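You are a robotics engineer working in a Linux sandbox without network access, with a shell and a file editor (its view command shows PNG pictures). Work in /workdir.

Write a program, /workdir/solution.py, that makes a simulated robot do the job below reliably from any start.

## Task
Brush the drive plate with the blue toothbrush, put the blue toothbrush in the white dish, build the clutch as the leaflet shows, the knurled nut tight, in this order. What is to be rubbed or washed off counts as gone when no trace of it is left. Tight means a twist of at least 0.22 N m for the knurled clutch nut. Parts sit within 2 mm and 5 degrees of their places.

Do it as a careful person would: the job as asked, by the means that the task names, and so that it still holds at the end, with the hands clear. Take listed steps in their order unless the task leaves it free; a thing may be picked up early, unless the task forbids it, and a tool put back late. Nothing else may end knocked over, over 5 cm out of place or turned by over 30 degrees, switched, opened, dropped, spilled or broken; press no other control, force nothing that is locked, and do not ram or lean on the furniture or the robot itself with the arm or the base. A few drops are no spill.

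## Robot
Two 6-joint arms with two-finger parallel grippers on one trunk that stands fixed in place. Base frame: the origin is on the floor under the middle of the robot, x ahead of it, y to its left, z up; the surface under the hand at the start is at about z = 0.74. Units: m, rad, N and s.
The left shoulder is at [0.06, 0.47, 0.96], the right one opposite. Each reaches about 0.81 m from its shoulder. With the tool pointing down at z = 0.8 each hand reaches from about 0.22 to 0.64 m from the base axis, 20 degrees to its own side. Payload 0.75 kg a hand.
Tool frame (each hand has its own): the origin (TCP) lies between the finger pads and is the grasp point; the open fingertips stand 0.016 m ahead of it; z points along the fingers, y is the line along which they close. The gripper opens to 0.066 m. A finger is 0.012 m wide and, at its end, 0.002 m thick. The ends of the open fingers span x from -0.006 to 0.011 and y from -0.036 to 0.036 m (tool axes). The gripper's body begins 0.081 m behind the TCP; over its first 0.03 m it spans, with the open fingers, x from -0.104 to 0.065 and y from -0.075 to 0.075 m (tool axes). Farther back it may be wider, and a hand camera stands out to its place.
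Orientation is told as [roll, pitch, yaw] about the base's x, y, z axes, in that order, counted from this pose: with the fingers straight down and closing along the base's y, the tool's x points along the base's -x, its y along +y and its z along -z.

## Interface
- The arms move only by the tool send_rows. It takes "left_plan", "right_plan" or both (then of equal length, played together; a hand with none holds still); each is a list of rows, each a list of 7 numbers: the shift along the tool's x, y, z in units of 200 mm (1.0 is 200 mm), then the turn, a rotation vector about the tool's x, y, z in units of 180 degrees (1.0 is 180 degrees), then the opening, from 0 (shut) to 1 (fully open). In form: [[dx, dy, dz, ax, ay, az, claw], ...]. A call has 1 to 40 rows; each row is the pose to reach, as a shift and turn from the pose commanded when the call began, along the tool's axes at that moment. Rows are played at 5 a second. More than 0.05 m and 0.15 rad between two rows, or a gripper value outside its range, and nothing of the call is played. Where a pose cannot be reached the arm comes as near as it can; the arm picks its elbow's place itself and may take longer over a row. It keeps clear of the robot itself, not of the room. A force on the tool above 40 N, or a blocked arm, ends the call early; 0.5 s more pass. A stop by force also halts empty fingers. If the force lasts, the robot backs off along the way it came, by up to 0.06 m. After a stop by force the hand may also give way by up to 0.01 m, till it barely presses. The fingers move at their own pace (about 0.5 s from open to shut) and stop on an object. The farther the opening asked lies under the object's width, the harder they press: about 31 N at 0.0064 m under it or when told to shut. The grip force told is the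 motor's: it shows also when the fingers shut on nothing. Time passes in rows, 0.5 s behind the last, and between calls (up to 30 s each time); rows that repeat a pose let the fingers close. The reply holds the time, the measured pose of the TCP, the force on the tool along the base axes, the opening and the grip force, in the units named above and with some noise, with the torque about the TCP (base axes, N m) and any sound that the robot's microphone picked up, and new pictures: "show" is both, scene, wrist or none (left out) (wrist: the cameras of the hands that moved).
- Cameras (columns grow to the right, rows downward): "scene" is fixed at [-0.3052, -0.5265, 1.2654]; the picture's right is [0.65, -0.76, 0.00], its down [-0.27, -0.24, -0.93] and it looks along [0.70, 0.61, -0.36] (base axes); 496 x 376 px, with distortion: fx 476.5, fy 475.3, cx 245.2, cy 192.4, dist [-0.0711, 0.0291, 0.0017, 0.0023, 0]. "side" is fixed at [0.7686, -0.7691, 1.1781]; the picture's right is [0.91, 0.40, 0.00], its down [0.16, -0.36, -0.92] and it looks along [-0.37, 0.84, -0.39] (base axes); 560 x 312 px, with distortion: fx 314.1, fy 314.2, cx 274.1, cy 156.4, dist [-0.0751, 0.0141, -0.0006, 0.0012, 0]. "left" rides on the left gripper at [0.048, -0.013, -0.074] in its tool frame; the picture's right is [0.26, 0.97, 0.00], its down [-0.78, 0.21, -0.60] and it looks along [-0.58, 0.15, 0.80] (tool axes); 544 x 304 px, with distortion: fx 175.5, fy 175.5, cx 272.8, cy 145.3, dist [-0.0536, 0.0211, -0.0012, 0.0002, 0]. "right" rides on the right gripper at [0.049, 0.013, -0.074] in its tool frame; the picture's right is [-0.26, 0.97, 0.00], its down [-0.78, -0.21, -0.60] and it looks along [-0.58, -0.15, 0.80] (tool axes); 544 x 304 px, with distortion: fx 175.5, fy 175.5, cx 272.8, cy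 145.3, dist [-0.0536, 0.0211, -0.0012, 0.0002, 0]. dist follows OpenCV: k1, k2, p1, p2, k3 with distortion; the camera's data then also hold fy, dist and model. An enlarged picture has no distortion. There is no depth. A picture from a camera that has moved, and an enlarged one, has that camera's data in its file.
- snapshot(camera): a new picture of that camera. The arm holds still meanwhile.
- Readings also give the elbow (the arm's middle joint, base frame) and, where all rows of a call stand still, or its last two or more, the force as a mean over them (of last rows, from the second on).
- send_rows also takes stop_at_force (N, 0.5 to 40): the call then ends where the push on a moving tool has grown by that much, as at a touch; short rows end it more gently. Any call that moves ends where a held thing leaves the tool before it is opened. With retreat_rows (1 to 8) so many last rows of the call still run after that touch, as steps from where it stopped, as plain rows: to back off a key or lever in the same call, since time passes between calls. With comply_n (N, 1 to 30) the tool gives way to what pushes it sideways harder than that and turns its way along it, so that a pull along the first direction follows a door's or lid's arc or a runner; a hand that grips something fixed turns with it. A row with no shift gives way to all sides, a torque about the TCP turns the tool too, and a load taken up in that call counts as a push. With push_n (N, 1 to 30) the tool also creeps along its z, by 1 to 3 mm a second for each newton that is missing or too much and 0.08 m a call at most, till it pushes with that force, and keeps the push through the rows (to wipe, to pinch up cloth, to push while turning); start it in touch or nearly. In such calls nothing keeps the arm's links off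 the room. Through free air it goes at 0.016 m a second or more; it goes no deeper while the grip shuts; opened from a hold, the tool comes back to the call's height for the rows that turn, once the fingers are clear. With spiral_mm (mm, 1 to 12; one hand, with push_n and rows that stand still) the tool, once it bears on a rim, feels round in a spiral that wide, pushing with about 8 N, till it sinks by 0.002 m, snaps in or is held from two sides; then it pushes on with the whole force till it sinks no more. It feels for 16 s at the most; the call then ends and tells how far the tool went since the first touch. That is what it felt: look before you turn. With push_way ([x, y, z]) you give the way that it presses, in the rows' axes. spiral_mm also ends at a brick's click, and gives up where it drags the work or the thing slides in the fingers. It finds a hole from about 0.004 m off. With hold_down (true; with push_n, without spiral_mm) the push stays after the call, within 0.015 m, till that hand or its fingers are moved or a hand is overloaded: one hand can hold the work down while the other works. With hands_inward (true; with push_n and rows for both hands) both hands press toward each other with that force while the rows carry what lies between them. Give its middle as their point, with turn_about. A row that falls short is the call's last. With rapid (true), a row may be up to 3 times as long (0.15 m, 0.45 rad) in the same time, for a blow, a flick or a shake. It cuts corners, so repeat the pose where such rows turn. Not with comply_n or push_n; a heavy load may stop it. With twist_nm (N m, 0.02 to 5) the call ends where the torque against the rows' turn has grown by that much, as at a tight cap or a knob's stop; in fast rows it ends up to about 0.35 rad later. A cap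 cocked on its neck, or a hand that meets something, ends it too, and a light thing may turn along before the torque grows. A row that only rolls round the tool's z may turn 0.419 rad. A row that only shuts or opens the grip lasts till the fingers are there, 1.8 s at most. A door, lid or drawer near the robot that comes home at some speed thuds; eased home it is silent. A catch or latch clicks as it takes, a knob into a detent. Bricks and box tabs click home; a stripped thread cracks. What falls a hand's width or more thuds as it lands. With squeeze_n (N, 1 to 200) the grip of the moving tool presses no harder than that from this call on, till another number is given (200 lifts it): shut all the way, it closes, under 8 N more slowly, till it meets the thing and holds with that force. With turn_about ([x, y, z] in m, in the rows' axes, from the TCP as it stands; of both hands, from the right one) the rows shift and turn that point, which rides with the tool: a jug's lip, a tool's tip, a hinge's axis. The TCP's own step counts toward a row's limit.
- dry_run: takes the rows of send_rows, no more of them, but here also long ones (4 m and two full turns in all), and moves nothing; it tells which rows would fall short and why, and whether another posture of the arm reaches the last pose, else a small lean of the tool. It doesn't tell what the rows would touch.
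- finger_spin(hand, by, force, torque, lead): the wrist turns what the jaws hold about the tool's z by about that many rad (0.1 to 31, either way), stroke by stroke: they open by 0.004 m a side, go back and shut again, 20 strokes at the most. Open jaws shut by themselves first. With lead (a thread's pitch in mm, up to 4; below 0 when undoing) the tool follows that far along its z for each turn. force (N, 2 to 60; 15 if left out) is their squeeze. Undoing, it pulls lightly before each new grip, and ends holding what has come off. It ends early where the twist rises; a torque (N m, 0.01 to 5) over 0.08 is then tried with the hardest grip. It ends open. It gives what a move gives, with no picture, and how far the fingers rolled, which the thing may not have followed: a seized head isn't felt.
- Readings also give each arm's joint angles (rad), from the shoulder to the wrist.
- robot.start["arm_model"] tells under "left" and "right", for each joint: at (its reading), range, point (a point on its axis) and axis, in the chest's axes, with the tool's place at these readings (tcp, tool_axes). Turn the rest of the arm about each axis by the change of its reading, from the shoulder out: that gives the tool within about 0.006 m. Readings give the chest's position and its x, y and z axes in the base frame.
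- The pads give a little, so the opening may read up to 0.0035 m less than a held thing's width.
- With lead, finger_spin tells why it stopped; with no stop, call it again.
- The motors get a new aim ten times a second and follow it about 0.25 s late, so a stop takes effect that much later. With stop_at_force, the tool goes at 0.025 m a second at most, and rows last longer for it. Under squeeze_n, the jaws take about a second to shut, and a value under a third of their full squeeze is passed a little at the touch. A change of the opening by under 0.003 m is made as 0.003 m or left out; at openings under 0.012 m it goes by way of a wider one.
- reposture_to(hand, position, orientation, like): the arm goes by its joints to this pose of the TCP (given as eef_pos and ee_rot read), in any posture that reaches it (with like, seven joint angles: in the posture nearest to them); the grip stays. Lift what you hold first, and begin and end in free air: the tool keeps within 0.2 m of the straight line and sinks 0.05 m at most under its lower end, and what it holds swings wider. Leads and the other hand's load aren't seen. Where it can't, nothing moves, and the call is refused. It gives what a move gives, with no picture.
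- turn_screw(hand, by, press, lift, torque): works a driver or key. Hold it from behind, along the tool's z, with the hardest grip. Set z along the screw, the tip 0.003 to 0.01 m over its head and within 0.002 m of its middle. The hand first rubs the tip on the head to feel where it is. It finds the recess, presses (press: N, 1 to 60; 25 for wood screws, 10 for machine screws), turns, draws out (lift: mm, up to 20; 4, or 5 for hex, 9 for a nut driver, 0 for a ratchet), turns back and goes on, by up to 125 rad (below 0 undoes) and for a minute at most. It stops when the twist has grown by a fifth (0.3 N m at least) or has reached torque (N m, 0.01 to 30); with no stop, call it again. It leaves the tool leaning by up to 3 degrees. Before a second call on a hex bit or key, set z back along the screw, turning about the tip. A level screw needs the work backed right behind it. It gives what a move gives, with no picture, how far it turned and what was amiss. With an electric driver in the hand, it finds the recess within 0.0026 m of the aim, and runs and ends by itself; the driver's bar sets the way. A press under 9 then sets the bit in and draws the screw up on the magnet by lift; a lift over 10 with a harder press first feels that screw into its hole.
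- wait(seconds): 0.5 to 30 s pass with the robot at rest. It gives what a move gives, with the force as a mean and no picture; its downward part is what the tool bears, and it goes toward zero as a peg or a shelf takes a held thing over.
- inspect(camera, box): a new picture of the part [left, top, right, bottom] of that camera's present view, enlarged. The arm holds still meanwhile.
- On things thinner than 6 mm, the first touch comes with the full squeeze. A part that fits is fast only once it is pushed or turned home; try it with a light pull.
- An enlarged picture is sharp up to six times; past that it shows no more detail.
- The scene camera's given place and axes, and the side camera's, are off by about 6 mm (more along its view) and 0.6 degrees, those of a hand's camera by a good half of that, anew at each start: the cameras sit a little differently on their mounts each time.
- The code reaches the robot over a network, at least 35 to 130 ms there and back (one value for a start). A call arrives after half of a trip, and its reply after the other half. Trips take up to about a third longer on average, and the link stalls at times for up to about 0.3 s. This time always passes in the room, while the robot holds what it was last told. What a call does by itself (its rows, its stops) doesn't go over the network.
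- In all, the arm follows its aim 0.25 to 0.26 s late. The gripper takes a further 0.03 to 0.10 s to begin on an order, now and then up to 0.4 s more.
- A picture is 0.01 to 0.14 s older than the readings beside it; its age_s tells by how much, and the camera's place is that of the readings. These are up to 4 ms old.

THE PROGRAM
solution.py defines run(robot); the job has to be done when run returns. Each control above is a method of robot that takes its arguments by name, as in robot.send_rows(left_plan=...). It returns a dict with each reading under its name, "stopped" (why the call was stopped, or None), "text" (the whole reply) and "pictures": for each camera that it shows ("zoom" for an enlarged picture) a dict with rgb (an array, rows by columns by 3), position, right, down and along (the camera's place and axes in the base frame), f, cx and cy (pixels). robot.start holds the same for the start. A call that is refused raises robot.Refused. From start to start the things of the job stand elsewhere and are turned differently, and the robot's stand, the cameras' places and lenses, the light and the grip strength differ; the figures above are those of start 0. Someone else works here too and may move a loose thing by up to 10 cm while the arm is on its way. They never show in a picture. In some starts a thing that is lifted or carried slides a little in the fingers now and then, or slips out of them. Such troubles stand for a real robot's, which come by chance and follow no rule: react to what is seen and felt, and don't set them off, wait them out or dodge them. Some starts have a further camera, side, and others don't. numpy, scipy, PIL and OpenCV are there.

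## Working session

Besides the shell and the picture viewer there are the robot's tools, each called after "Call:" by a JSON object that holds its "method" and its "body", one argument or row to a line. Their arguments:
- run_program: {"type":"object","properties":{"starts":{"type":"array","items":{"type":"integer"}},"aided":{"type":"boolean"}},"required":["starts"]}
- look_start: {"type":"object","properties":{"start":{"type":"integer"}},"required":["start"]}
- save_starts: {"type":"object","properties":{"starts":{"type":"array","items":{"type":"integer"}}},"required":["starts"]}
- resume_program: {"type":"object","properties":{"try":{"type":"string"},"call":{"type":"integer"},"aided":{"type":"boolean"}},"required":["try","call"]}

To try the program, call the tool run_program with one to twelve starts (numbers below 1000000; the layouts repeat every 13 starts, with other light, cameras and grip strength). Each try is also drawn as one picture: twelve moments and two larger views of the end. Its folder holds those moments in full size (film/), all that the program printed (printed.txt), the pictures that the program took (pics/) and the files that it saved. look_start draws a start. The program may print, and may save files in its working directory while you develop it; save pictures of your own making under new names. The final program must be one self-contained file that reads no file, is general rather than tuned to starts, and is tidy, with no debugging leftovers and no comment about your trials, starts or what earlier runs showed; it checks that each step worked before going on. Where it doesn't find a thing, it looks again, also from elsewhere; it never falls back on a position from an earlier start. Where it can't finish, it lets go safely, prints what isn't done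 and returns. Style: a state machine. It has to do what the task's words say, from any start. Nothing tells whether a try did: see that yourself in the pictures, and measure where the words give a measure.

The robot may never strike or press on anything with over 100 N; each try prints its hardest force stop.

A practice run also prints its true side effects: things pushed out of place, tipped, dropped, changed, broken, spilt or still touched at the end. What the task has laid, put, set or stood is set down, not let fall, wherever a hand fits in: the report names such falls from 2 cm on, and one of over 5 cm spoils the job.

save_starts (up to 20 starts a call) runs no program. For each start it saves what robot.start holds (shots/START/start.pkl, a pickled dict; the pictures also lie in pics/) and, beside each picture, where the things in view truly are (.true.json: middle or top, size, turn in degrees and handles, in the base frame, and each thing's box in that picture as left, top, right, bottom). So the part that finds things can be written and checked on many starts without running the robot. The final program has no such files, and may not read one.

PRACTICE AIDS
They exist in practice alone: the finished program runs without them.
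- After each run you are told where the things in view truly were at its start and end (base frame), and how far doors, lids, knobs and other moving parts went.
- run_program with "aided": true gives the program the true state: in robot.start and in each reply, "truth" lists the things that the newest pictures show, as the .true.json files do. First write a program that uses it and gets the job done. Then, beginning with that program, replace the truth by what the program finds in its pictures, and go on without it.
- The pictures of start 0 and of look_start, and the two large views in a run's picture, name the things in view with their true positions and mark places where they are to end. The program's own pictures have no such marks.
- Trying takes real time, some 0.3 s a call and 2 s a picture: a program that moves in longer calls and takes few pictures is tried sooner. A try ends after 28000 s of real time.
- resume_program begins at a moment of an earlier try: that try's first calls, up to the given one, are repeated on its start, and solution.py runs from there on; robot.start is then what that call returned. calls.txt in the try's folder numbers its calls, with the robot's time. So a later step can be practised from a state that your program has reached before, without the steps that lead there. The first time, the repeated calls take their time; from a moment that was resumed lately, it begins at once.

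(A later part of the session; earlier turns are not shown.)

```bash
cd /workdir; cat exp/dev.py exp/rig.py exp/e6.py; cat mk.py lib.py mock.py; ls runs | tail -20
```

```text
import pickle, time
JIGS={0:(.52,.22),1:(.62,.07),2:(.47,.17),3:(.57,.12),4:(.47,.17),5:(.52,.22),6:(.47,.12),7:(.52,.12),8:(.52,.12),9:(.52,.12),10:(.47,.12),11:(.52,.17),12:(.52,.22)}
PLATES={0:376,1:462,2:371,3:454,4:346,5:409,6:339,7:358,8:406,9:402,10:337,11:414,12:358}
np.set_printoptions(precision=2,suppress=True,linewidth=170)
def truth(reply,name): return [t for t in reply['truth'] if t['name']==name] if isinstance(reply['truth'],list) else [t for t in reply['truth']['things'] if t['name']==name]
def true_pose(t): return flat(t['centre'][0],t['centre'][1],t['foot_top_z'][0],t['yaw']*DEG)
def layout_of(robot):
    p=truth(robot.start,'drive plate')[0]; k=[k for k in PLATES if abs(PLATES[k]-p['centre'][0]*1e3)<1.1]
    return k[0] if len(k)==1 else (7 if p['centre'][1]<0 else 12)
def leaning(yaw,tilt): return rot(UP*yaw)@rot([0,-tilt,0])@FINGERS_DOWN
def mm(T): return np.r_[T[:3,3]*1e3,rotvec(T)/DEG]
import builtins
_out=open('out.txt','w')
def print(*a,**k): builtins.print(*a,**k,file=_out,flush=True)

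PAD=np.array([[-1.8,16],[8.2,16],[15.7,-21.5],[-14.8,-21.5]])*MM
def grasp(tilt,low,band,offset=0.):
    """tool pose in the part frame (yaw 0)"""
    R=leaning(0,tilt); P=np.c_[PAD[:,0],np.zeros(4),PAD[:,1]]@R.T; P[:,2]+=low-P[:,2].min(); xs=[]
    for a,b in zip(P,np.roll(P,-1,0)):
        if (a[2]-band)*(b[2]-band)<0: xs.append(a[0]+(b[0]-a[0])*(band-a[2])/(b[2]-a[2]))
    return pose((-np.mean(xs),offset,low-(np.c_[PAD[:,0],np.zeros(4),PAD[:,1]]@R.T)[:,2].min()),R)
class Part:
    def __init__(s,kind,T,name=None): s.kind=kind; s.T=T; s.spot=Spot(T); s.name=name
class Rig:
    def __init__(s,robot):
        s.robot=robot; s.L,s.R=Arm(robot,'left'),Arm(robot,'right'); s.cal=Calibration([s.L,s.R]); s.lay=layout_of(robot); s.log=[]; s.n=0
        s.jig=Part(JIG,flat(*JIGS[s.lay],TABLE)); s.truth=robot.start
    def parts(s,name,kind): return [Part(kind,true_pose(t),name) for t in truth(s.truth,name)]
    def keep(s,tag,v,items=()):
        im=cv2.resize(v.rgb[:,:,::-1],None,fx=1,fy=1)
        for sh,T,col in items:
            _,px,_,w,_=v.outline(sh,T)
            for u in px[w>0][::2]: cv2.circle(im,tuple(np.round(u*16).astype(int)),10,col,-1,cv2.LINE_AA,4)
        s.n+=1; cv2.imwrite('d%03d_%s.png'%(s.n,tag.replace(' ','')),im)
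        s.log.append(dict(tag=tag,hand=v.arm.name,rgb=v.rgb,f=v.f,c=v.centre,told=v.told,q=v.q,width=v.arm.width,M=v.arm.mount,cam=v.arm.tool_at(v.q)@v.arm.mount,Ts=[i[1] for i in items]))
    def save(s): pickle.dump(dict(log=s.log,errors={a.name:a.errors for a in(s.L,s.R)},start=s.robot.start,gauge=s.gauge),open('log.pkl','wb'))
    gauge=np.zeros(3)
    def now(s,name,cam='scene'): return truth(s.robot.snapshot(camera=cam),name)
    def refind(s,arm,part):
        ts=s.now(part.name,arm.name)
        if not ts: return False
        T=min((shifted(true_pose(t),s.gauge) for t in ts),key=lambda T:length(T[:2,3]-part.T[:2,3]))
        if length(T[:2,3]-part.T[:2,3])>.012: print('  MOVED',part.name,mm(part.T),mm(T)); part.T=T; part.spot=Spot(T); part.seen=0; return True
    def survey(s):
        for arm,p in((s.L,(.25,.52,1.05)),(s.R,(.25,-.2,1.05)),(s.L,(.27,.2,1.05))):
            arm.claw=1; arm.travel(pose(p,leaning(0,-.4)),1.0)
            for box in([0,0,544,304],[0,10,272,162],[136,10,408,162],[272,10,544,162]):
                r=s.robot.inspect(camera=arm.name,box=box); v=View(r['pictures']['zoom']); v.arm=arm; v.q=arm.chain.inverse(v.told@inv(arm.told_mount)); s.keep('survey',v); s.log[-1]['truth']=r['truth']
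    def tell(s,*names):
        c=np.array(JIGS[s.lay])
        r=s.robot.snapshot(camera='scene'); s.truth=r
        for n in names: print('  TRUTH',n,[(np.round((np.array(t['centre'])-[*c,TABLE])*1e3).tolist(),t['yaw'],t['tilt']) for t in truth(r,n) if length(np.array(t['centre'][:2])-s.jig.T[:2,3])<.07])
    def fingers(s,arm):
        for w in (.04,.066):
            arm.grip(w); sh=finger_shape(arm.width,arm.mount); T=inv(arm.mount)
            v=arm.look(move(T,sh.rows[:,:3]),.25); _,T1=v.match(sh,T,v.f*.08,blur=1.5)
            f=refine(sh,pose(T1[:3,3],T[:3,:3]),[(v,np.eye(4),[])],[.004]*3+[.01]*3,10,anchor=T)
            if f.share>.6: s.cal.add_mount(arm,f)
            else: print('fingers?',f.share)
    def sight(s,arm,part,others=(),learn=True):
        kind,spot,cal=part.kind,part.spot,s.cal; new=spot not in cal.spots and not getattr(part,'seen',0)
        cam=arm.tool@arm.mount; pts=move(inv(cam)@part.T,np.r_[polar(min(kind.radius,.085),spokes(12),0),polar(kind.radius*.3,spokes(4),kind.height)])
        v=arm.look(pts,(3 if kind is SPRING else .9) if new else .25); mask_fingers(v,arm.width,arm.mount); cam=arm.tool_at(v.q)@arm.mount; T=inv(cam)@(spot.T if spot in cal.spots else part.T)
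        P=cal.doubt(v,spot.T,spot)
        if spot not in cal.spots: P=P+np.diag(np.r_[.01,.01,0,0,0,.1]**2)*(1 if new else .02)
        sd=np.sqrt(np.diag(P)); reach=min(90,4+3*max(sd[:2])*v.f/T[2,3]); oth=[(sh,inv(cam)@W) for sh,W in others]
        sc,T1=max((v.match(kind.shape,pose(T[:3,3]*sc,T[:3,:3])@flat(0,0,0,y*DEG),reach,oth,blur=1.2) for sc in ((.94,.97,1,1.03,1.06) if sd[2]>.003 else (1,)) for y in((-6,-3,0,3,6) if sd[5]>.03 and kind.shape.period else (0,))),key=lambda t:t[0])
        big=kind.radius>.03
        f=refine(kind.shape,T1,[(v,np.eye(4),oth)],P*9+np.diag(np.r_[.003,.003,.003,.02,.02,.02]**2) if big and learn else P,8 if new else 4,anchor=T)
        print(' sight',kind.name,'%.2f %.2f %d'%(sc,f.share,f.count),'innov',mm(inv(T)@f.T)); s.keep(kind.name,v,[(kind.shape,f.T,(0,255,255))])
        if f.share>.45:
            if big and learn:
                cal.add(v,spot,f); cal.solve(5); cam=arm.tool_at(v.q)@arm.mount; T=inv(cam)@spot.T
                f=refine(kind.shape,f.T,[(v,np.eye(4),oth)],cal.doubt(v,spot.T,spot),2,anchor=T)
            W=cam@f.T; part.T=flat(*W[:3,3],yaw_of(W)); part.seen=1
        return f
    def in_hand(s,arm,kind,G,spread=(1.5,1.5,1,2,2,2),others=(),yaws=(0,)):
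        T=inv(arm.mount)@inv(G); v=arm.look(move(T,np.r_[polar(kind.radius,spokes(12),0),polar(kind.radius*.3,spokes(4),kind.height)]),.3 if kind.radius>.01 else 1.); mask_fingers(v,arm.width,arm.mount)
        cam=arm.tool_at(v.q)@arm.mount; oth=[(sh,inv(cam)@W) for sh,W in others]
        sc,T1=max((v.match(kind.shape,T@flat(0,0,0,y*DEG),2+.002*spread[0]*v.f/T[2,3],oth,blur=1.2) for y in yaws),key=lambda t:t[0])
        f=refine(kind.shape,T1,[(v,np.eye(4),oth)],np.r_[np.array(spread[:3])*MM,np.array(spread[3:])*DEG],6,anchor=T)
        print(' in hand',kind.name,'%.2f %.2f %d'%(sc,f.share,f.count),'innov',mm(inv(T)@f.T),'width',arm.width); s.keep('held'+kind.name,v,[(kind.shape,f.T,(0,255,255))])
        s.last=v
        return inv(arm.mount@f.T)
    def view_pose(s,arm,point,dist,turn,lean):
        home=np.arctan2(*(point-arm.chain.shoulder)[1::-1])
        for lean in sorted(np.arange(-.3,1,.05),key=lambda l:abs(l-lean)):
            R=rot(polar(lean,home-np.pi/2))@leaning(home+turn,0); ray=unit(R@np.array([-.3,-arm.mount[1,3]*5,1.]))
            T=pose(point-ray*dist-R@arm.mount[:3,3],R)
            if arm.reaches(T): return T
        print('no view pose')
    def calibrate(s,arm,part,dist):
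        for turn,lean,d in((0,0,1.1),(1.2,.3,1),(-1.2,.15,1),(0,.6,1),(-.3,.1,.9)):
            arm.travel(s.view_pose(arm,part.T[:3,3]+UP*part.kind.height*.3,dist*d,turn,lean),.88); s.sight(arm,part)
    def pick(s,arm,part,G,opening,squeeze=200,hover=.03):
        arm.claw=opening/OPENING
        for _ in range(3):
            arm.travel(s.view_pose(arm,part.T[:3,3],.16 if part.kind.radius>.03 else .13,0,0),.87)
            if not s.refind(arm,part): break
        s.sight(arm,part); G=G() if callable(G) else G
        arm.travel(shifted(part.T@G,UP*hover),.8); s.sight(arm,part)
        top=part.kind.height-move(G,TIP)[2]+.005; T=part.T@G
        arm.slide(shifted(T,UP*top),8*MM,learn=True); arm.slide(shifted(T,UP*.003),6*MM,learn=True)
        e=move(T,TIP)-move(arm.tool,TIP); print('  pre',e*1e3); arm.slide(shifted(arm.tool_at(arm.goal),e),3*MM); print('  at grasp',(move(arm.tool,TIP)-move(T,TIP))*1e3,arm.force)
        arm.ease(); arm.grip(0,6,squeeze_n=squeeze); G=inv(part.T)@arm.tool; print('  closed',(move(arm.tool,TIP)-move(T,TIP))*1e3,arm.width,arm.reply[arm.name+'_gripper_force'])
        arm.slide(shifted(T,UP*.035),6*MM); print('  lifted',arm.width,arm.reply['stopped'])
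        return s.in_hand(arm,part.kind,G,(2,2,.5,.5,.5,4),yaws=range(-12,13,3) if part.kind.shape.period else (0,))
    def home_yaw(s,arm,T): return np.arctan2(*(T[:3,3]-arm.chain.shoulder)[1::-1])


def run(robot):
    g=Rig(robot); L,R=g.L,g.R
    try:
        g.survey()
        (brushing if g.lay in(7,10,9,8) else body)(g,L,R)
    finally: g.save()
def aligned(g,arm,k,G,base,shape,others=(),wide=False):
    G=g.in_hand(arm,k,G,(3,3,.5,1,1,6) if wide else (.5,.5,.3,.4,.4,1),[(shape,base.T)]+list(others),range(-15,16,3) if wide else (0,)); v=g.last
    cam=arm.tool_at(v.q)@arm.mount; T=inv(cam)@base.T; P=g.cal.doubt(v,base.T,base.spot)+np.diag([.3*MM,.3*MM,0,0,0,.3*DEG])**2
    f=refine(shape,T,[(v,np.eye(4),[(k.shape,inv(arm.mount)@inv(G))]+[(a,inv(cam)@b) for a,b in others])],P,4)
    print('  target %.2f %d'%(f.share,f.count),mm(inv(T)@f.T)); g.keep('target',v,[(shape,f.T,(0,255,255)),(k.shape,inv(arm.mount)@inv(G),(255,0,255))])
    W=cam@f.T
    return G,flat(*W[:3,3],yaw_of(W))
def disc(g,arm,part,level,low,tilt=0,dip=3):
    k=part.kind; mid=40.1*MM; print('==',k.name,'tilt',tilt,arm.reply['time'])
    def grasp_():
        yaw=g.home_yaw(arm,part.T)-yaw_of(part.T); first=np.pi/8 if k is FRICTION else np.pi/2
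        yaw=yaw-wrap(yaw+np.pi/2-first,k.shape.period if k is FRICTION else np.pi)
        if k is FRICTION: yaw=yaw-wrap(yaw+np.pi/2,np.pi)+np.pi/8*np.sign(wrap(yaw+np.pi/2,np.pi))*0
        return flat(0,0,0,yaw)@grasp(tilt,low,max(low,0)/2+k.height/2,mid)
    def grasp_():
        yaw=g.home_yaw(arm,part.T)-yaw_of(part.T); first=np.pi/8 if k is FRICTION else np.pi/6
        yaw=yaw-wrap(yaw+np.pi/2-first,k.shape.period)
        return flat(0,0,0,yaw)@grasp(tilt,low,max(low,0)/2+k.height/2,mid)
    G=g.pick(arm,part,grasp_,.032); yaw=np.arctan2(-G[0,1],G[1,1])
    arm.travel(shifted(g.view_pose(arm,g.jig.T[:3,3]+UP*.15,.12,0,0),0),.88); G=g.in_hand(arm,k,G,(3,3,.5,1,1,6),(),range(-15,16,3)); yaw=np.arctan2(-G[0,1],G[1,1])
    want=g.home_yaw(arm,g.jig.T)-yaw; a=want-wrap(want-KEY,k.shape.period)
    side=unit(np.r_[move(G,TIP)[:2],0])
    def goal(J,z,off=0.,dip=dip):
        p=side*.03
        return J@flat(0,0,z,a)@pose(p-side*off,rot(np.cross(side,UP)*dip*DEG))@pose(-p)@G
    arm.travel(goal(g.jig.T,.07),.865); G,J=aligned(g,arm,k,G,g.jig,JIG.shape,g.stack); c=inv(G)[:3,3]; top=.0555+.06*dip*DEG
    def say(t): print('  '+t,mm(inv(J@flat(0,0,0,a))@arm.tool@inv(G)),arm.force)
    print('  side',side)
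    arm.hover(goal(J,top,.0012),c,.002,.5*MM); say('hover'); arm.slide(goal(J,.0555,.0012),2*MM); say('dipped')
    arm.slide(goal(J,.0550,-.0015),1*MM); say('pulled'); g.tell(k.name); arm.slide(goal(J,.053,-.0005),1*MM); say('down'); g.tell(k.name)
    arm.ease(); arm.grip(arm.width+.006); say('open'); g.tell(k.name); arm.slide(goal(J,.085),4*MM); g.tell(k.name)
    part.T=flat(*g.jig.T[:2,3],TABLE+level,a); part.spot=Spot(part.T); arm.grip(.066); g.sight(arm,part,[(JIG.shape,g.jig.T)],False); g.stack=[(k.shape,part.T)]
def plate(g,arm,part,level):
    print('== plate',arm.reply['time']); k=PLATE
    def grasp_():
        want=g.home_yaw(arm,g.jig.T)-KEY; yaw=want-wrap(want-(g.home_yaw(arm,part.T)-yaw_of(part.T)))/2
        return flat(0,0,0,yaw)@grasp(0,.018,.028)
    G=g.pick(arm,part,grasp_,.045)
    def goal(J,z): return J@flat(0,0,z,KEY)@G
    J=g.jig.T; arm.travel(goal(J,.12),.88); G,J=aligned(g,arm,k,G,g.jig,JIG.shape,g.stack); c=inv(G)[:3,3]
    def say(t): print('  '+t,mm(inv(J@flat(0,0,0,KEY))@arm.tool@inv(G)),arm.force)
    arm.hover(goal(J,.103),c,.002,.6*MM); say('hover'); arm.slide(goal(J,.095),4*MM); say('stud')
    for z in(.09,.085,.08,.07,.064,.058): arm.slide(goal(J,z),3*MM); say('down %g'%z)
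    arm.slide(goal(J,.053),3*MM); say('seat'); g.tell(k.name); arm.ease(); arm.grip(.045); arm.slide(shifted(arm.tool,UP*.05),8*MM); g.tell(k.name)
    part.T=flat(*g.jig.T[:2,3],TABLE+level,KEY); part.spot=Spot(part.T); part.seen=0; arm.grip(.066); g.sight(arm,part,[(JIG.shape,g.jig.T)])
def spring(g,arm,part,P,i,trials=()):
    print('== spring',i,arm.reply['time']); k=SPRING
    G=g.pick(arm,part,lambda:flat(0,0,0,g.home_yaw(arm,part.T)-yaw_of(part.T))@grasp(0,.011,.017),.028); yaw=np.arctan2(-G[0,1],G[1,1])
    home=g.home_yaw(arm,P.T); a=home-yaw; out=polar(1,home); acr=polar(1,home+np.pi/2)
    def goal(J,z,off=np.zeros(3),tilt=0): return pose(move(J,HOLES[i]+UP*z)+off,rot(-acr*tilt))@flat(0,0,0,a)@G
    def say(t):
        e=((arm.tool@inv(G))[:3,3]-move(J,HOLES[i]))*1e3; print('  '+t,np.array([e@out,e@acr,e[2]]),arm.force,arm.reply['stopped'] or '')
    arm.travel(goal(P.T,.02),.865)
    for how,o1,o2 in list(trials)+[('wiggle',0,0)]:
        off=(out*o1+acr*o2)*MM; print(' trial',how,o1,o2)
        arm.slide(goal(P.T,.012),4*MM,learn=True); G,J=aligned(g,arm,k,G,P,PLATE.shape,[(JIG.shape,g.jig.T)]); c=inv(G)[:3,3]
        if how=='tilt':
            t=12*DEG; arm.slide(goal(J,.009,off-out*.002,t),3*MM,learn=True); say('tilted'); arm.slide(goal(J,.0055,off-out*.002,t),2*MM); say('dip')
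            arm.slide(goal(J,.0045,off*.5+out*.0015,t),1*MM); say('slid'); arm.slide(goal(J,.003,out*.001,0),.6*MM); say('upright'); arm.slide(goal(J,-.001),2*MM); say('down'); continue
        arm.hover(goal(J,.006,off),c,.002); say('hover')
        if how=='spiral':
            arm.sink(goal(J,.0055,off),c); say('near'); t0=arm.reply['time']
            r=g.robot.send_rows(left_plan=[[0,0,0,0,0,0,0]]*3,push_n=3,spiral_mm=3); arm.read(r); print(r['text'][:700] if o2==0 else r['text'][-300:]); say('spiral %.1fs'%(r['time']-t0)); arm.resume()
            arm.slide(goal(J,.012),3*MM); print('   sync',(arm.goal-arm.q)/DEG); continue
        arm.sink(goal(J,.0035,off),c,0,3); say('press')
        if how=='wiggle':
            T=arm.tool_at(arm.goal)
            for r in(1.,2.):
                if (arm.tool@inv(G))[2,3]-J[2,3]<.0045: break
                arm.send([arm.joints_for(shifted(T,polar(r*MM,b))) for b in spokes(8)]+[arm.joints_for(T)]); say('wiggle %g'%r)
        arm.slide(shifted(arm.tool_at(arm.goal),-UP*.003),2*MM); say('more')
    g.tell(k.name)
    arm.ease(); arm.grip(.02); arm.slide(shifted(arm.tool,UP*.04),6*MM); g.tell('clutch spring')
def cover(g,arm,part,P):
    print('== cover',arm.reply['time']); k=COVER; G=g.pick(arm,part,lambda:flat(0,0,0,g.home_yaw(arm,part.T)-yaw_of(part.T))@grasp(0,.0045,.009),.06); yaw=np.arctan2(-G[0,1],G[1,1]); a=g.home_yaw(arm,P.T)-yaw
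    def goal(J,z): return flat(*move(J,UP*z),a)@G
    J=g.jig.T; arm.travel(goal(J,.112),.875); G,J=aligned(g,arm,k,G,g.jig,JIG.shape,[(PLATE.shape,P.T)]); c=inv(G)[:3,3]
    def say(t): print('  '+t,mm(inv(goal(J,0)@inv(G))@arm.tool@inv(G)),arm.force)
    arm.hover(goal(J,.090),c,.002); say('hover'); arm.sink(goal(J,.088),c); say('enter')
    for z in(.082,.076): arm.slide(goal(J,z),3*MM); say('down')
    g.tell(k.name); arm.ease(); arm.grip(.055); arm.slide(shifted(arm.tool,UP*.04),6*MM); g.tell(k.name)
def nut(g,arm,part):
    print('== nut',arm.reply['time']); k=NUT; G=g.pick(arm,part,lambda:flat(0,0,0,g.home_yaw(arm,part.T)-yaw_of(part.T))@grasp(0,.003,.009),.052); yaw=np.arctan2(-G[0,1],G[1,1]); a=g.home_yaw(arm,g.jig.T)-yaw
    def goal(J,z,turn=0): return flat(*move(J,UP*z),a+turn)@G
    J=g.jig.T; arm.travel(goal(J,.12),.875); G,J=aligned(g,arm,k,G,g.jig,JIG.shape); c=inv(G)[:3,3]
    def say(t): print('  '+t,mm(inv(goal(J,0)@inv(G))@arm.tool@inv(G)),arm.force,arm.torque,arm.width,arm.reply['stopped'] or '',arm.reply['time'])
    arm.slide(goal(J,.11,2.4),learn=True); arm.hover(goal(J,.103,2.4),c,.002); say('hover'); arm.sink(goal(J,.101,2.4),c); say('enter')
    for z in(.097,.095): arm.slide(goal(J,z,2.4),2*MM); say('down')
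    g.tell('knurled clutch nut'); tw=.12; done=False
    for n in range(12):
        z=(arm.tool@inv(G))[2,3]-J[2,3]
        for part_ in range(3):
            t0=2.4-1.6*part_; ok=arm.send([arm.joints_for(goal(J,z-.001-.0002*(2.4-t),t)) for t in np.linspace(t0,t0-1.6,14)[1:]],twist_nm=tw); say('turn %d %g'%(n,tw))
            if not ok: print(arm.reply['text'][:400]); break
        g.tell('knurled clutch nut','spring cover')
        if not ok:
            if tw>.55: break
            tw+=.12
        z=(arm.tool@inv(G))[2,3]-J[2,3]; t1=yaw_of(arm.tool@inv(G))-a; t1=wrap(t1)
        arm.ease(); arm.grip(.048,3); arm.send([arm.joints_for(goal(J,z+.0005,t)) for t in np.linspace(t1,2.4,2+int(abs(2.4-t1)/.3))[1:]]+[arm.joints_for(goal(J,z,2.4))],rapid=True); arm.grip(0,4); say('regrip')
    arm.ease(); arm.grip(.05); arm.slide(shifted(arm.tool,UP*.04),6*MM); print('after spin',(arm.goal-arm.q)/DEG); g.tell('knurled clutch nut','spring cover','clutch spring')
def body(g,L,R):
    R.travel(pose((.33,-.42,.9),leaning(.3,0)),.95); g.stack=[]
    g.fingers(L); g.calibrate(L,g.jig,.23)
    F=g.parts('friction disc',FRICTION); S=g.parts('steel disc',STEEL)[0]; P=g.parts('drive plate',PLATE)[0]; SP=g.parts('clutch spring',SPRING); C=g.parts('spring cover',COVER)[0]; N=g.parts('knurled clutch nut',NUT)[0]
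    d=g.gauge=g.jig.T[:3,3]-[*JIGS[g.lay],TABLE]; print('gauge',d*1e3)
    for p in F+SP+[S,P,C,N]: p.T=shifted(p.T,d); p.spot=Spot(p.T)
    if g.lay==2:
        disc(g,L,F[0],.046,.0005); disc(g,L,S,.05,-.0015,.45); disc(g,L,F[1],.052,.0005)
    plate(g,L,P,.056 if g.lay==2 else .055)
    T=[[('press',1,0),('press',0,1.5),('press',-2,0),('spiral',2,0),('spiral',0,-2.5)],[('wiggle',1.5,0),('wiggle',0,-2),('tilt',0,0),('tilt',1.5,1.5),('tilt',-1.5,-2)]] if g.lay!=2 else []
    for i,p in enumerate(SP[:7]):
        spring(g,L,p,P,i,T[i] if i<len(T) else ())
    cover(g,L,C,P); nut(g,L,N)
    L.travel(g.view_pose(L,g.jig.T[:3,3]+UP*.07,.16,0,.3),.89); g.sight(L,g.jig,learn=False)
def views(g,arm,tag,T,half,poses,dist):
    for turn,lean in poses:
        arm.travel(g.view_pose(arm,T[:3,3],dist,turn,lean),.88); cam=arm.tool@arm.mount
        v=arm.look(move(inv(cam)@T,np.array([[a*half[0],b*half[1],0] for a in(-1,1) for b in(-1,1)])),.2); g.keep(tag,v)
def zoom(g,cam,T,r,tag):
    p=g.robot.start['pictures'].get(cam)
    if p is None: return
    v=View(p); px=v.pixels(move(inv(v.told),T[:3,3])); h=max(v.size[0]/12,r*v.f/length(T[:3,3]-v.told[:3,3])); hh=h*v.size[1]/v.size[0]
    box=[int(np.clip(x,0,m)) for x,m in zip((px[0]-h,px[1]-hh,px[0]+h,px[1]+hh),np.r_[v.size,v.size])]
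    try: g.n+=1; cv2.imwrite('d%03d_%s.png'%(g.n,tag),g.robot.inspect(camera=cam,box=box)['pictures']['zoom']['rgb'][:,:,::-1])
    except Exception as e: print('zoom',e)
def brushing(g,L,R):
    L.travel(pose((.3,.5,.95),leaning(0,0)),1.); g.fingers(R); P=g.parts('drive plate',PLATE)[0]; T0=P.T
    for cam in('scene','side'): zoom(g,cam,T0,.08,'before')
    R.travel(g.view_pose(R,P.T[:3,3],.2,0,0),.88); g.refind(R,P); T0=P.T
    g.calibrate(R,P,.17); d=g.gauge=P.T[:3,3]-T0[:3,3]; print('gauge',d*1e3,yaw_of(P.T)/DEG)
    def brush_pose(t): return flat(*(np.array(t['centre'])+d),t['yaw']*DEG)
    b=truth(g.truth,'blue toothbrush')[0]; B=brush_pose(b); ds=truth(g.truth,'brush dish')[0]; D=flat(*(np.array(ds['top'])+d),ds['yaw']*DEG+np.pi)
    views(g,R,'brush',B,(.1,.03),((0,0),(.9,.2),(-.7,.1),(0,.6)),.19); views(g,R,'dish',D,(.13,.06),((0,0),(.9,.2)),.24)
    t=[t for t in g.now('blue toothbrush','right')]; b=t[0] if t else b; B=brush_pose(b); print('brush',b)
    tilt=(20 if g.lay==7 else 0)*DEG; gx=.004 if g.lay==7 else -.03
    G=pose((gx,0,-.015))@grasp(tilt,.0125,.020); R.claw=.035/OPENING; T=B@G
    R.travel(shifted(T,UP*.03),.85); g.keep('overbrush',R.look(move(inv(R.tool@R.mount)@B,np.array([[-.05,-.03,0],[.1,.03,0]])))); R.slide(shifted(T,UP*.003),6*MM,learn=True)
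    e=move(T,TIP)-move(R.tool,TIP); R.slide(shifted(R.tool_at(R.goal),e),3*MM); print('at grasp',(move(R.tool,TIP)-move(T,TIP))*1e3); R.ease(); R.grip(0,6); print('closed',R.width,g.now('blue toothbrush','right'))
    G=inv(B)@R.tool; R.slide(shifted(T,UP*.05),6*MM); print('lifted',R.width,g.now('blue toothbrush','right'),mm(R.tool@inv(G)))
    def held(tag): g.keep(tag,R.look(move(inv(R.mount)@inv(G),np.array([[gx,-.03,0],[.1,.03,-.01]]))))
    held('heldbrush'); zoom(g,'scene',R.tool@inv(G),.13,'heldside')
    g.refind(R,P); HEAD=np.array([.072,0,-.0105]); home=g.home_yaw(R,P.T); C=P.T[:3,3].copy()
    def at(th,u,v,z): return flat(*C,home+th)@pose((u,v,z),rot([0,3*DEG,0]))@pose(-HEAD)@G
    def say(t,th):
        h=move(inv(flat(*C,home+th))@R.tool@inv(G),HEAD)*1e3; print('  '+t,h,R.force,R.torque,R.width,R.reply['stopped'] or '')
    first=True
    for th,vs in((0,(.05,.037,.025,-.025,-.037,-.05)),(50*DEG,(-.025,-.037,-.05)),(-50*DEG,(.025,.037,.05))):
        for v in vs:
            span=np.sqrt(.06**2-v*v)-.008; print('lane',th/DEG,v,R.reaches(at(th,span,v,.006)),R.reply['time'])
            R.travel(at(th,0,v,.016),.81)
            if first:
                for z in(.010,.008,.006,.004,.002,0,.004,.010): R.slide(at(th,0,v,z),2*MM,hold=2); say('probe %g'%z,th); print('   ',[(t['centre'],t['tilt']) for t in g.now('blue toothbrush','right')])
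                held('probed')
            first=False; z=.0035
            R.slide(at(th,0,v,z),4*MM); say('down',th)
            route=[]; last=R.tool_at(R.goal)
            for u in(span,-span,span,-span,span,-span,0): route+=R.line(at(th,u,v,z),15*MM,last); last=at(th,u,v,z)
            R.send(route); say('rubbed',th); R.slide(at(th,0,v,.02),6*MM)
            r=g.robot.snapshot(camera='right'); print('   ',[(t['centre'],t['yaw'],t['tilt']) for t in truth(r,'blue toothbrush')+truth(r,'drive plate')])
            for t in truth(r,'drive plate'): C=np.r_[t['centre'][:2],TABLE]+d
        R.travel(at(0,-.09,0,.06),.81); held('held'); g.keep('between',R.look(move(inv(R.tool@R.mount)@flat(*C),polar(.065,spokes(8)))))
    R.travel(at(0,-.03,0,.05),.81); R.slide(at(0,-.04,0,.016))
    for v in(0,.012,-.012):
        route=[]; last=R.tool_at(R.goal)
        for u in(-.04,-.055,-.04,-.055,-.04,-.055,-.04): route+=R.line(at(0,u,v,.0035),10*MM,last); last=at(0,u,v,.0035)
        R.send(route); say('near',0)
    R.slide(shifted(R.tool,UP*.04))
    t=g.now('blue toothbrush','right'); print(t,mm(R.tool@inv(G)))
    ds=(g.now('brush dish') or [ds])[0]; D=flat(*(np.array(ds['top'])+d),ds['yaw']*DEG+np.pi)
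    def put(z): return D@pose((HEAD[0],0,z),rot([0,-3*DEG,0]))@pose(-HEAD)@G
    R.travel(put(.04),.83); R.slide(put(.001),6*MM); print('put',R.force,g.now('blue toothbrush','right')); R.ease(); R.grip(.03); R.slide(shifted(R.tool,UP*.06)); print(g.now('blue toothbrush','right'))
    R.grip(.066); views(g,R,'dishafter',D,(.13,.06),((0,0),),.24)
    P.T=shifted(true_pose(g.now('drive plate')[0]),d); P.spot=Spot(P.T); P.seen=0; g.calibrate(R,P,.17)
    R.travel(pose((.25,-.2,1.05),leaning(0,-.4)),1.)
    for cam in('scene','side'): zoom(g,cam,T0,.08,'after')
"""mk.py exp/x.py : solution.py = src modules + that file"""
import sys,glob
mods=sorted(glob.glob('/workdir/src/[a-z]_*.py'))
open('/workdir/solution.py','w').write(''.join(open(f).read() for f in mods+sys.argv[1:]))
import glob,os
for _f in sorted(glob.glob('/workdir/src/[a-z]_*.py')): exec(compile(open(_f).read(),_f,'exec'),globals())
"""kinematic stand-in (blank pictures): python3 mock.py layout"""
import sys,pickle,json,os,copy,numpy as np,cv2
from scipy.spatial.transform import Rotation as Ro
FD=np.diag([-1.,1,-1])
class Refused(Exception): pass
class Mock:
    Refused=Refused
    def __init__(s,lay):
        s.start=pickle.load(open(f'/workdir/shots/{lay}/start.pkl','rb')); th={}
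        for c in s.start['pictures']:
            for t in json.load(open(f'/workdir/shots/{lay}/pics/000_{c}.true.json'))['things']: th[(t['name'],str(t.get('centre')))]=t
        s.start['truth']=list(th.values()); s.r={k:v for k,v in s.start.items() if k!='pictures'}; s.T={}; s.M={}; s.calls=0; s.pics=0
        for h in('left','right'):
            T=np.eye(4); T[:3,3]=s.r[h+'_eef_pos']; T[:3,:3]=Ro.from_euler('xyz',s.r[h+'_ee_rot']).as_matrix()@FD; s.T[h]=T
            p=s.start['pictures'][h]; C=np.eye(4); C[:3,3]=p['position']; C[:3,:3]=np.c_[p['right'],p['down'],p['along']]; s.M[h]=np.linalg.inv(T)@C
    def reply(s,**k):
        for h,T in s.T.items(): s.r[h+'_eef_pos']=T[:3,3].copy(); s.r[h+'_ee_rot']=Ro.from_matrix(T[:3,:3]@FD).as_euler('xyz')
        s.calls+=1; s.r['time']+=.15; return dict(s.r,**k)
    def send_rows(s,left_plan=None,right_plan=None,**o):
        for h,plan in(('left',left_plan),('right',right_plan)):
            if plan is None: continue
            assert 1<=len(plan)<=40; last=np.eye(4)
            for row in plan:
                D=np.eye(4); D[:3,3]=np.array(row[:3])*.2; D[:3,:3]=Ro.from_rotvec(np.array(row[3:6])*np.pi).as_matrix(); d=np.linalg.inv(last)@D; last=D
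                rv=Ro.from_matrix(d[:3,:3]).as_rotvec(); a=np.linalg.norm(rv); t=np.linalg.norm(d[:3,3]); k=3 if o.get('rapid') else 1
                if t>.05*k or not 0<=row[6]<=1 or (a>.15*k and not(a<.419 and np.linalg.norm(rv[:2])<1e-3 and t<1e-3)): raise Refused('row %.3f %s'%(t,rv))
            s.T[h]=s.T[h]@last; s.r[h+'_width']=max(.011,row[6]*.066); n=len(plan)
        s.r['time']+=.2*n+.5; return s.reply()
    def wait(s,seconds): s.r['time']+=seconds; return s.reply()
    def pic(s,cam,box=None):
        p=dict(s.start['pictures'][cam]); s.pics+=1
        if cam in s.T:
            C=s.T[cam]@s.M[cam]; p.update(position=C[:3,3],right=C[:3,0],down=C[:3,1],along=C[:3,2],rgb=np.full_like(p['rgb'],90))
        if box is not None:
            z=p['rgb'].shape[1]/(box[2]-box[0]); p.update(f=p['f']*z,cx=(p['cx']-box[0])*z,cy=(p['cy']-box[1])*z)
        return p
    def snapshot(s,camera): return s.reply(pictures={camera:s.pic(camera)})
    def inspect(s,camera,box): return s.reply(pictures={'zoom':s.pic(camera,box)})
if __name__=='__main__':
    src=open('/workdir/solution.py').read(); os.makedirs('/tmp/mock',exist_ok=True); os.chdir('/tmp/mock'); G={}; exec(compile(src,'/workdir/solution.py','exec'),G)
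    m=Mock(int(sys.argv[1])); G['run'](m); print('time',m.r['time'],'calls',m.calls,'pics',m.pics)
009_start2
010_start2
011_start2
012_start0
012_start10
012_start20
013_start2
014_start2
015_start2
016_start17
016_start2
017_start17
018_start17
019_start17
019_start2
019_start31
020_start0
020_start10
020_start2
020_start7
```

View /workdir/start0/pics/000_scene.png

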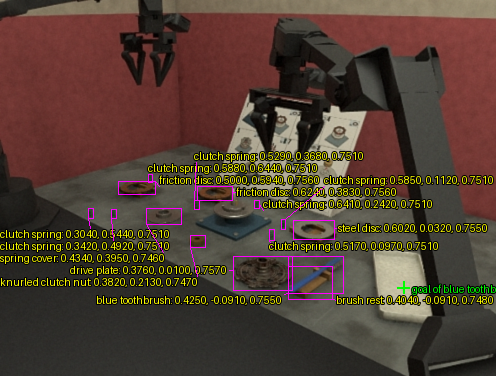

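```bash
cd /workdir; cut -c1-170 runs/020_start0/out.txt | head -150; ls runs/020_start0 | head -20; ls runs/020_start0 | wc -l
```

```text
 sight jig 0.38 0.92 332 innov [ 5.39  7.65 -2.26  2.4  -1.33 -0.64]
 sight jig 0.40 0.83 293 innov [0.07 2.25 0.5  0.12 0.44 0.11]
 sight jig 0.47 0.79 270 innov [-1.19 -1.31 -1.09 -0.33  0.1  -0.11]
 sight jig 0.35 0.81 273 innov [ 0.55 -0.84 -0.39 -0.13  0.16 -0.4 ]
 sight jig 0.42 0.90 296 innov [ 0.3  -0.65 -0.12  0.01 -0.21  0.04]
gauge [-3.02 -7.39 -0.05]
== plate 67.6
 sight drive plate 0.36 0.87 228 innov [ 3.39  2.1  -1.32  0.37 -0.1  -1.05]
 sight drive plate 0.43 0.75 212 innov [ 0.67  0.41 -0.17 -0.34 -0.14  0.11]
  pre [-0.91 -0.47 -3.05]
  at grasp [-0.03  0.54 -0.43] [-2.8  4.5  1.4]
  closed [ 0.18 -0.14 -0.63] 0.0284 30.8
  lifted 0.0284 None
 in hand drive plate 0.41 0.66 132 innov [-0.22 -0.19 -0.15 -0.21 -0.21  0.3 ] width 0.0284
 in hand drive plate 0.40 0.55 111 innov [-0.   -0.03 -0.19 -0.1  -0.15  0.05] width 0.0284
  target 0.00 0 [-0.01  0.09 -0.03  0.01  0.    0.01]
  hover [  1.09   0.83 104.59   0.65  -0.36   0.05] [ 0.9 -0.2 -1.4]
  stud [  0.79  -0.19 103.4    0.44  -0.32  -0.  ] [ 2.2 -1.6 -2.6]
  down 0.09 [ 0.48  0.09 97.8   0.53 -0.31  0.03] [ 0.6 -0.1 -0.7]
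  down 0.085 [ 0.56  0.69 92.5   0.49 -0.27  0.06] [ 1.   0.  -1.5]
  down 0.08 [ 0.88  0.33 88.21  0.53 -0.3   0.2 ] [ 1.  -0.3 -0.6]
  down 0.07 [-0.15 -0.03 78.    0.38 -0.04  0.14] [-1.3  1.2 -0.1]
  down 0.064 [-0.22  0.16 71.71  0.47 -0.11  0.12] [ 0.6  0.9 -0.5]
  down 0.058 [-0.02  0.29 66.52  0.47 -0.1   0.14] [-1.   1.  -0.2]
  seat [ 0.    0.21 60.92  0.31  0.06  0.17] [-1.3  0.1 -0.8]
  TRUTH drive plate [([0.0, 0.0, 77.0], -89.0, 1)]
  TRUTH drive plate [([0.0, 0.0, 69.0], -89.0, 0)]
 sight drive plate 0.26 0.62 202 innov [-0.68 -0.28 -2.04 -0.23  0.35  0.11]
== spring 0 117.6
 sight spring 0.40 0.95 77 innov [ 2.31 -4.94  2.16 -0.02 -0.11 -0.04]
 sight spring 0.43 0.93 76 innov [-0.39 -0.21  0.31 -0.1  -0.02 -0.02]
  pre [-0.37  1.53 -1.91]
  at grasp [-0.7   1.87  0.71] [-2.2  0.3  1.9]
  closed [-1.21  1.54 -0.07] 0.0104 31.3
  lifted 0.0104 None
 in hand spring 0.32 0.75 32 innov [ 1.35  1.83  0.17  0.3  -0.2  -0.  ] width 0.0104
 trial press 1 0
 in hand spring 0.32 0.79 34 innov [ 0.01  0.05  0.03  0.2  -0.02 -0.  ] width 0.0104
  target 0.64 7 [-0.12  0.08  0.08  0.01  0.   -0.05]
  hover [2.2  0.24 7.6 ] [-6.1  4.4 -0.8] 
  press [2.24 0.41 5.62] [-6.3  4.6  1.7] 
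  more [3.31 0.25 5.4 ] [-0.1  0.2 10.6] 
 trial press 0 1.5
 in hand spring 0.32 0.79 34 innov [-0.07 -0.03  0.01 -0.04  0.08 -0.  ] width 0.0104
  target 0.83 5 [-0.   -0.28 -0.04 -0.01  0.01 -0.08]
  hover [-0.03  1.3   6.38] [-4.6  3.   0.1] 
  press [0.09 1.7  6.18] [ 0.4 -1.2  1.6] 
  more [0.94 1.89 5.67] [-0.6  0.3  6.9] 
 trial press -2 0
 in hand spring 0.31 0.80 36 innov [ 0.03 -0.1  -0.06 -0.23  0.05 -0.  ] width 0.0104
  target 0.75 12 [-0.09 -0.85 -0.01 -0.02  0.01 -0.22]
  hover [-0.39 -0.13  9.16] [-5.   4.4  0.2] 
  press [-0.24  0.89  4.18] [-4.7  2.7  0.9] 
  more [-0.05  0.99  2.49] [-1.2  0.3  1.2] 
 trial spiral 2 0
 in hand spring 0.28 0.86 38 innov [ 0.01 -0.03 -0.04 -0.15  0.07 -0.  ] width 0.0104
  target 0.67 12 [-0.07 -1.04 -0.02 -0.04  0.02 -0.15]
  hover [3.24 0.32 7.92] [-6.2  4.2  0.1] 
  near [4.24 0.92 5.85] [-6.7  3.6  1.1] 
time: 184.5
left_eef_pos: [0.5238, 0.1804, 0.8126]
left_ee_rot: [0.04, 0.016, -0.522]
left_wrist_force: [3.2, -2.0, 3.9]
left_mean force: [-2.55, 1.42, 4.7]
left_torque: [0.07, 0.13, 0.01]
left_width: 0.0104
left_gripper_force: 30.7
left_joint angles: [0.572, 0.864, 0.0, 1.037, -0.042, 1.26, 0.063]
left_elbow: [0.284, 0.3249, 1.1101]
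right_eef_pos: [0.3268, -0.4189, 0.8945]
right_ee_rot: [0.016, 0.016, 0.299]
right_wrist_force: [0.0, -0.4, -0.4]
right_mean force: [0.03, 0.04, -0.07]
right_torque: [0.0, 0.02, -0.01]
right_width: 0.0659
right_gripper_force: 0.1
right_joint angles: [0.178, -0.103, 0.0, 2.276, 0.017, 0.986, -0.131]
right_elbow: [0.0881, -0.4652, 1.2651]
left joints allow a turn 
  spiral 7.9s [ 4.29  1.66 -4.58] [ 3.2 -2.   3.9] stopped in row 3 (left hand): it sank and bears again, or is held from two sides; the commanded pose is now the measure
   sync [ 0.1   0.36  0.15  0.03 -0.17  0.26]
 trial spiral 0 -2.5
 in hand spring 0.29 0.82 36 innov [-0.02 -0.01  0.04 -0.01  0.09 -0.  ] width 0.0104
  target 0.29 5 [ 0.38  0.    0.21  0.02 -0.02 -0.  ]
  hover [ 0.19 -1.99  7.34] [-6.6  4.  -0.5] 
  near [ 0.52 -2.26  5.93] [0.4 0.5 0.1] 
0.017, 0.986, -0.131]
right_elbow: [0.0881, -0.4652, 1.2651]
left joints allow a turn about the tool's z of: [2.967, -2.967]
the left tool went since the first touch: [0.0052, 0.0083, 0.0]
chest position: [0.0001, 0.0001, 0.9599]
chest axes: [[1.0, 0.0, 0.0001], [0.0, 1.0, 0.0], [-0.0001, 0.0, 1.0]]
  spiral 15.8s [2.97 7.53 5.4 ] [-0.9  0.9  6.9] 
   sync [ 0.19 -0.49 -0.4  -0.05  0.62  0.91]
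 trial wiggle 0 0
 in hand spring 0.35 0.79 24 innov [ 0.02  0.1   0.06  0.16 -0.06 -0.  ] width 0.0104
  target 0.50 3 [ 0.43 -0.13  0.07  0.01 -0.02 -0.06]
  hover [1.61 0.4  8.34] [-2.1  2.2  1. ] 
  press [1.16 1.32 5.75] [-1.4  1.2  1.5] 
  wiggle 1 [-0.34  1.35  5.44] [ 8.1 -4.8  0.6] 
  wiggle 2 [ 1.   -0.63  5.88] [ 6.  -4.9 -0.1] 
  more [ 1.12 -0.48  5.37] [ 0.7 -0.4  9.4] 
  TRUTH spring []
  TRUTH clutch spring [([-10.0, -37.0, 64.0], 36.0, 72)]
== spring 1 236.8
 sight spring 0.43 0.94 75 innov [ 3.   -1.34 -0.09 -0.03  0.1  -0.02]
 sight spring 0.45 0.90 74 innov [ 0.12  0.17  0.05 -0.07  0.11  0.03]
  pre [-0.36  1.14 -4.39]
  at grasp [ 1.12  1.3  -0.41] [0.8 0.2 1.7]
  closed [ 0.54  1.46 -0.72] 0.0104 31.1
  lifted 0.0104 None
 in hand spring 0.36 0.84 37 innov [ 0.19  1.64 -0.01 -0.26  0.11 -0.  ] width 0.0104
 trial wiggle 1.5 0
 in hand spring 0.34 0.87 38 innov [-0.07  0.02  0.03  0.08  0.15  0.  ] width 0.0104
  target 0.10 2 [-0.05 -0.05  0.13 -0.   -0.01 -0.01]
  hover [2.38 0.1  7.2 ] [ 5.  -2.3 -0.2] 
  press [2.09 0.78 5.67] [ 4.5 -3.7  7.4] 
  wiggle 1 [1.75 1.91 8.59] [-4.1  1.1 -1.6] 
  wiggle 2 [1.79 0.18 5.71] [ 8.  -5.  -2.2] 
  more [2.08 0.84 5.68] [-4.6  2.1  5.6] 
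 trial wiggle 0 -2
 in hand spring 0.35 0.91 40 innov [ 0.   -0.04 -0.02 -0.05 -0.05  0.  ] width 0.0104
  target 0.12 4 [ 0.56 -0.13  0.02  0.02 -0.03  0.14]
  hover [ 1.88 -1.99  9.46] [-0.6  0.6  1.2] 
  press [ 0.81 -1.94  5.62] [-8.   4.1  4.3] 
  wiggle 1 [ 0.87 -2.02  5.14] [-1.9  0.4 -0.4] 
  wiggle 2 [ 0.71 -1.4   2.25] [ 9.4 -5.6 -2. ] 
  more [ 0.7  -1.2  -0.16] [ 2.9 -1.9  0.9] 
 trial tilt 0 0
 in hand spring 0.36 0.84 37 innov [ 0.07 -0.06 -0.05 -0.2  -0.12 -0.  ] width 0.0104
  target 0.10 3 [ 0.37 -0.11  0.28  0.02 -0.02  0.03]
  tilted [-2.05  0.1  10.94] [ 6.6 -3.7 -1.7] 
  dip [-1.27  0.02  8.75] [-0.5  0.8  1.8] 
  slid [ 2.19 -0.31  7.77] [-5.7  2.9  0. ] 
  upright [ 2.29 -0.08  6.  ] [-5.   2.2  1.2] 
  down [2.34 0.26 5.37] [-4.8  2.8  8. ] 
 trial tilt 1.5 1.5
 in hand spring 0.37 0.90 40 innov [ 0.02 -0.03 -0.01 -0.16  0.03 -0.  ] width 0.0104
  target 0.10 3 [ 0.4  -0.17  0.65  0.03 -0.03  0.12]
  tilted [-0.41  1.75  9.05] [ 6.2 -4.2 -1.4] 
  dip [-2.15  2.57  6.21] [-3.2  3.4  0.8] 
  slid [0.96 2.17 6.24] [-6.2  3.2  1. ] 
  upright [ 1.08 -0.11  5.22] [-1.9  2.3  1.3] 
  down [-0.26 -0.67 -0.66] [-5.2  2.6  1.1] 
 trial tilt -1.5 -2
 in hand spring 0.35 0.92 42 innov [-0.02 -0.02  0.    0.09 -0.02  0.  ] width 0.0104
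  target 0.16 5 [-0.17  0.03  0.06  0.01  0.01 -0.02]
  tilted [-2.13 -1.14  6.72] [ 7.4 -4.6 -2.1] 
  dip [-1.31 -1.46  5.93] [ 3.8 -3.1  1.7] 
  slid [-0.3  -1.44  6.63] [-6.2  3.4  0.8] 
calls.txt
d001_survey.png
d002_survey.png
d003_survey.png
d004_survey.png
d005_survey.png
d006_survey.png
d007_survey.png
d008_survey.png
d009_survey.png
d010_survey.png
d011_survey.png
d012_survey.png
d013_jig.png
d014_jig.png
d015_jig.png
d016_jig.png
d017_jig.png
d018_driveplate.png
d019_driveplate.png
78
```

```bash
cd /workdir; cat lay.py; python3 lay.py 2>&1 | cut -c1-260 | head -90
```

```text
import json,glob,numpy as np
def layout(s):
    T={}
    for f in sorted(glob.glob(f'/workdir/shots/{s}/pics/*.true.json')):
        for t in json.load(open(f))['things']:
            c=t.get('centre',t.get('top')); T[(t['name'],round(c[0],2),round(c[1],2))]=t
    return list(T.values())
if __name__=='__main__':
    for s in range(13):
        L=layout(s); out=[]
        for t in sorted(L,key=lambda t:t['name']):
            c=t.get('centre',t.get('top')); n=t['name']
            n={'blue toothbrush':'B','drive plate':'P','brush dish':'D','friction disc':'F','steel disc':'S','clutch spring':'s','spring cover':'C','knurled clutch nut':'N'}.get(n,n)
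            if 'rest' in n: continue
            out.append('%s(%d,%d%s)'%(n,c[0]*1e3,c[1]*1e3,'' if n in 'sCN' else ';%d'%t['yaw']))
        print(s,' '.join(out))
0 B(425,-91;-1) D(516,-233;-61) s(588,644) s(304,544) s(342,492) s(517,97) s(529,368) s(641,242) s(585,112) P(376,10;92) F(624,383;-93) F(500,594;-87) N(382,213) C(434,395) S(602,32;-97)
1 B(496,-244;8) D(587,-354;-98) s(639,319) s(520,155) s(475,53) s(593,-34) s(451,93) s(409,363) s(529,0) P(462,-95;88) F(712,212;-92) F(658,427;-95) N(453,307) C(546,243) S(697,-146;-104)
2 B(462,-114;-8) D(495,-280;-87) s(316,533) s(382,440) s(549,113) s(286,372) s(434,360) s(380,307) s(359,647) P(371,3;-89) F(539,347;-101) F(556,535;-97) N(275,129) C(283,278) S(545,-8;-91)
3 B(435,-189;-3) D(545,-323;-106) s(546,233) s(427,371) s(546,371) s(494,241) P(454,-68;21) F(654,312;-79) F(682,483;-88) N(396,325) C(414,114) S(649,-62;-66) white dish(545,-323;-106)
4 B(382,-130;5) D(435,-240;-85) s(331,445) s(332,385) s(613,164) s(540,62) s(554,442) s(593,324) s(619,99) P(346,5;114) F(489,343;-109) F(534,527;-98) N(385,309) C(290,178) S(556,-21;-92)
5 B(417,-87;-8) D(537,-224;-115) s(381,570) s(600,334) s(372,252) s(411,519) s(504,331) s(290,295) P(409,53;54) F(576,418;-83) F(565,552;-89) N(648,228) C(433,418) S(601,53;-61)
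6 B(465,-189;17) D(481,-346;-78) s(355,419) s(571,395) s(367,595) s(607,345) s(401,343) s(361,107) s(604,126) P(339,-5;-13) F(508,296;-107) F(528,487;-106) N(323,326) C(333,221) S(525,-71;-101)
7 B(438,-199;-2) D(439,-312;-78) s(662,230) s(533,373) s(373,439) s(435,417) s(684,355) s(352,500) s(403,455) P(358,-50;122) F(583,262;-92) F(551,500;-71) N(636,151) C(432,319) S(556,-103;-84)
8 B(433,-212;7) D(492,-329;-84) s(279,95) s(321,332) s(327,399) s(653,209) s(318,135) s(419,440) s(409,356) P(406,-75;175) F(620,299;-79) F(537,466;-94) N(365,55) C(389,225) S(608,-97;-103)
9 B(438,-185;0) D(441,-329;-64) s(287,149) s(437,302) s(502,306) s(446,219) s(286,216) s(441,344) s(639,152) P(402,-64;71) F(579,283;-90) F(637,430;-89) N(366,304) C(369,177) S(587,-100;-97)
10 B(355,-188;-2) D(404,-291;-87) s(573,460) s(359,258) s(284,461) s(406,237) s(268,529) s(622,508) s(435,215) P(337,-42;-31) F(549,277;-75) F(456,501;-68) N(317,316) C(307,122) S(571,-51;-111)
11 B(413,-114;-2) D(495,-284;-112) s(463,261) s(323,357) s(484,411) s(564,420) s(492,331) s(487,530) s(475,295) P(414,16;-103) F(584,332;-92) F(594,521;-115) N(396,134) C(360,245) S(579,-46;-88)
12 B(398,-86;-1) D(539,-235;-116) s(396,456) s(376,626) s(422,535) s(375,559) s(355,503) s(485,507) s(489,346) P(358,19;87) F(573,418;-86) F(579,571;-80) N(622,220) C(368,292) S(546,20;-73)
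```

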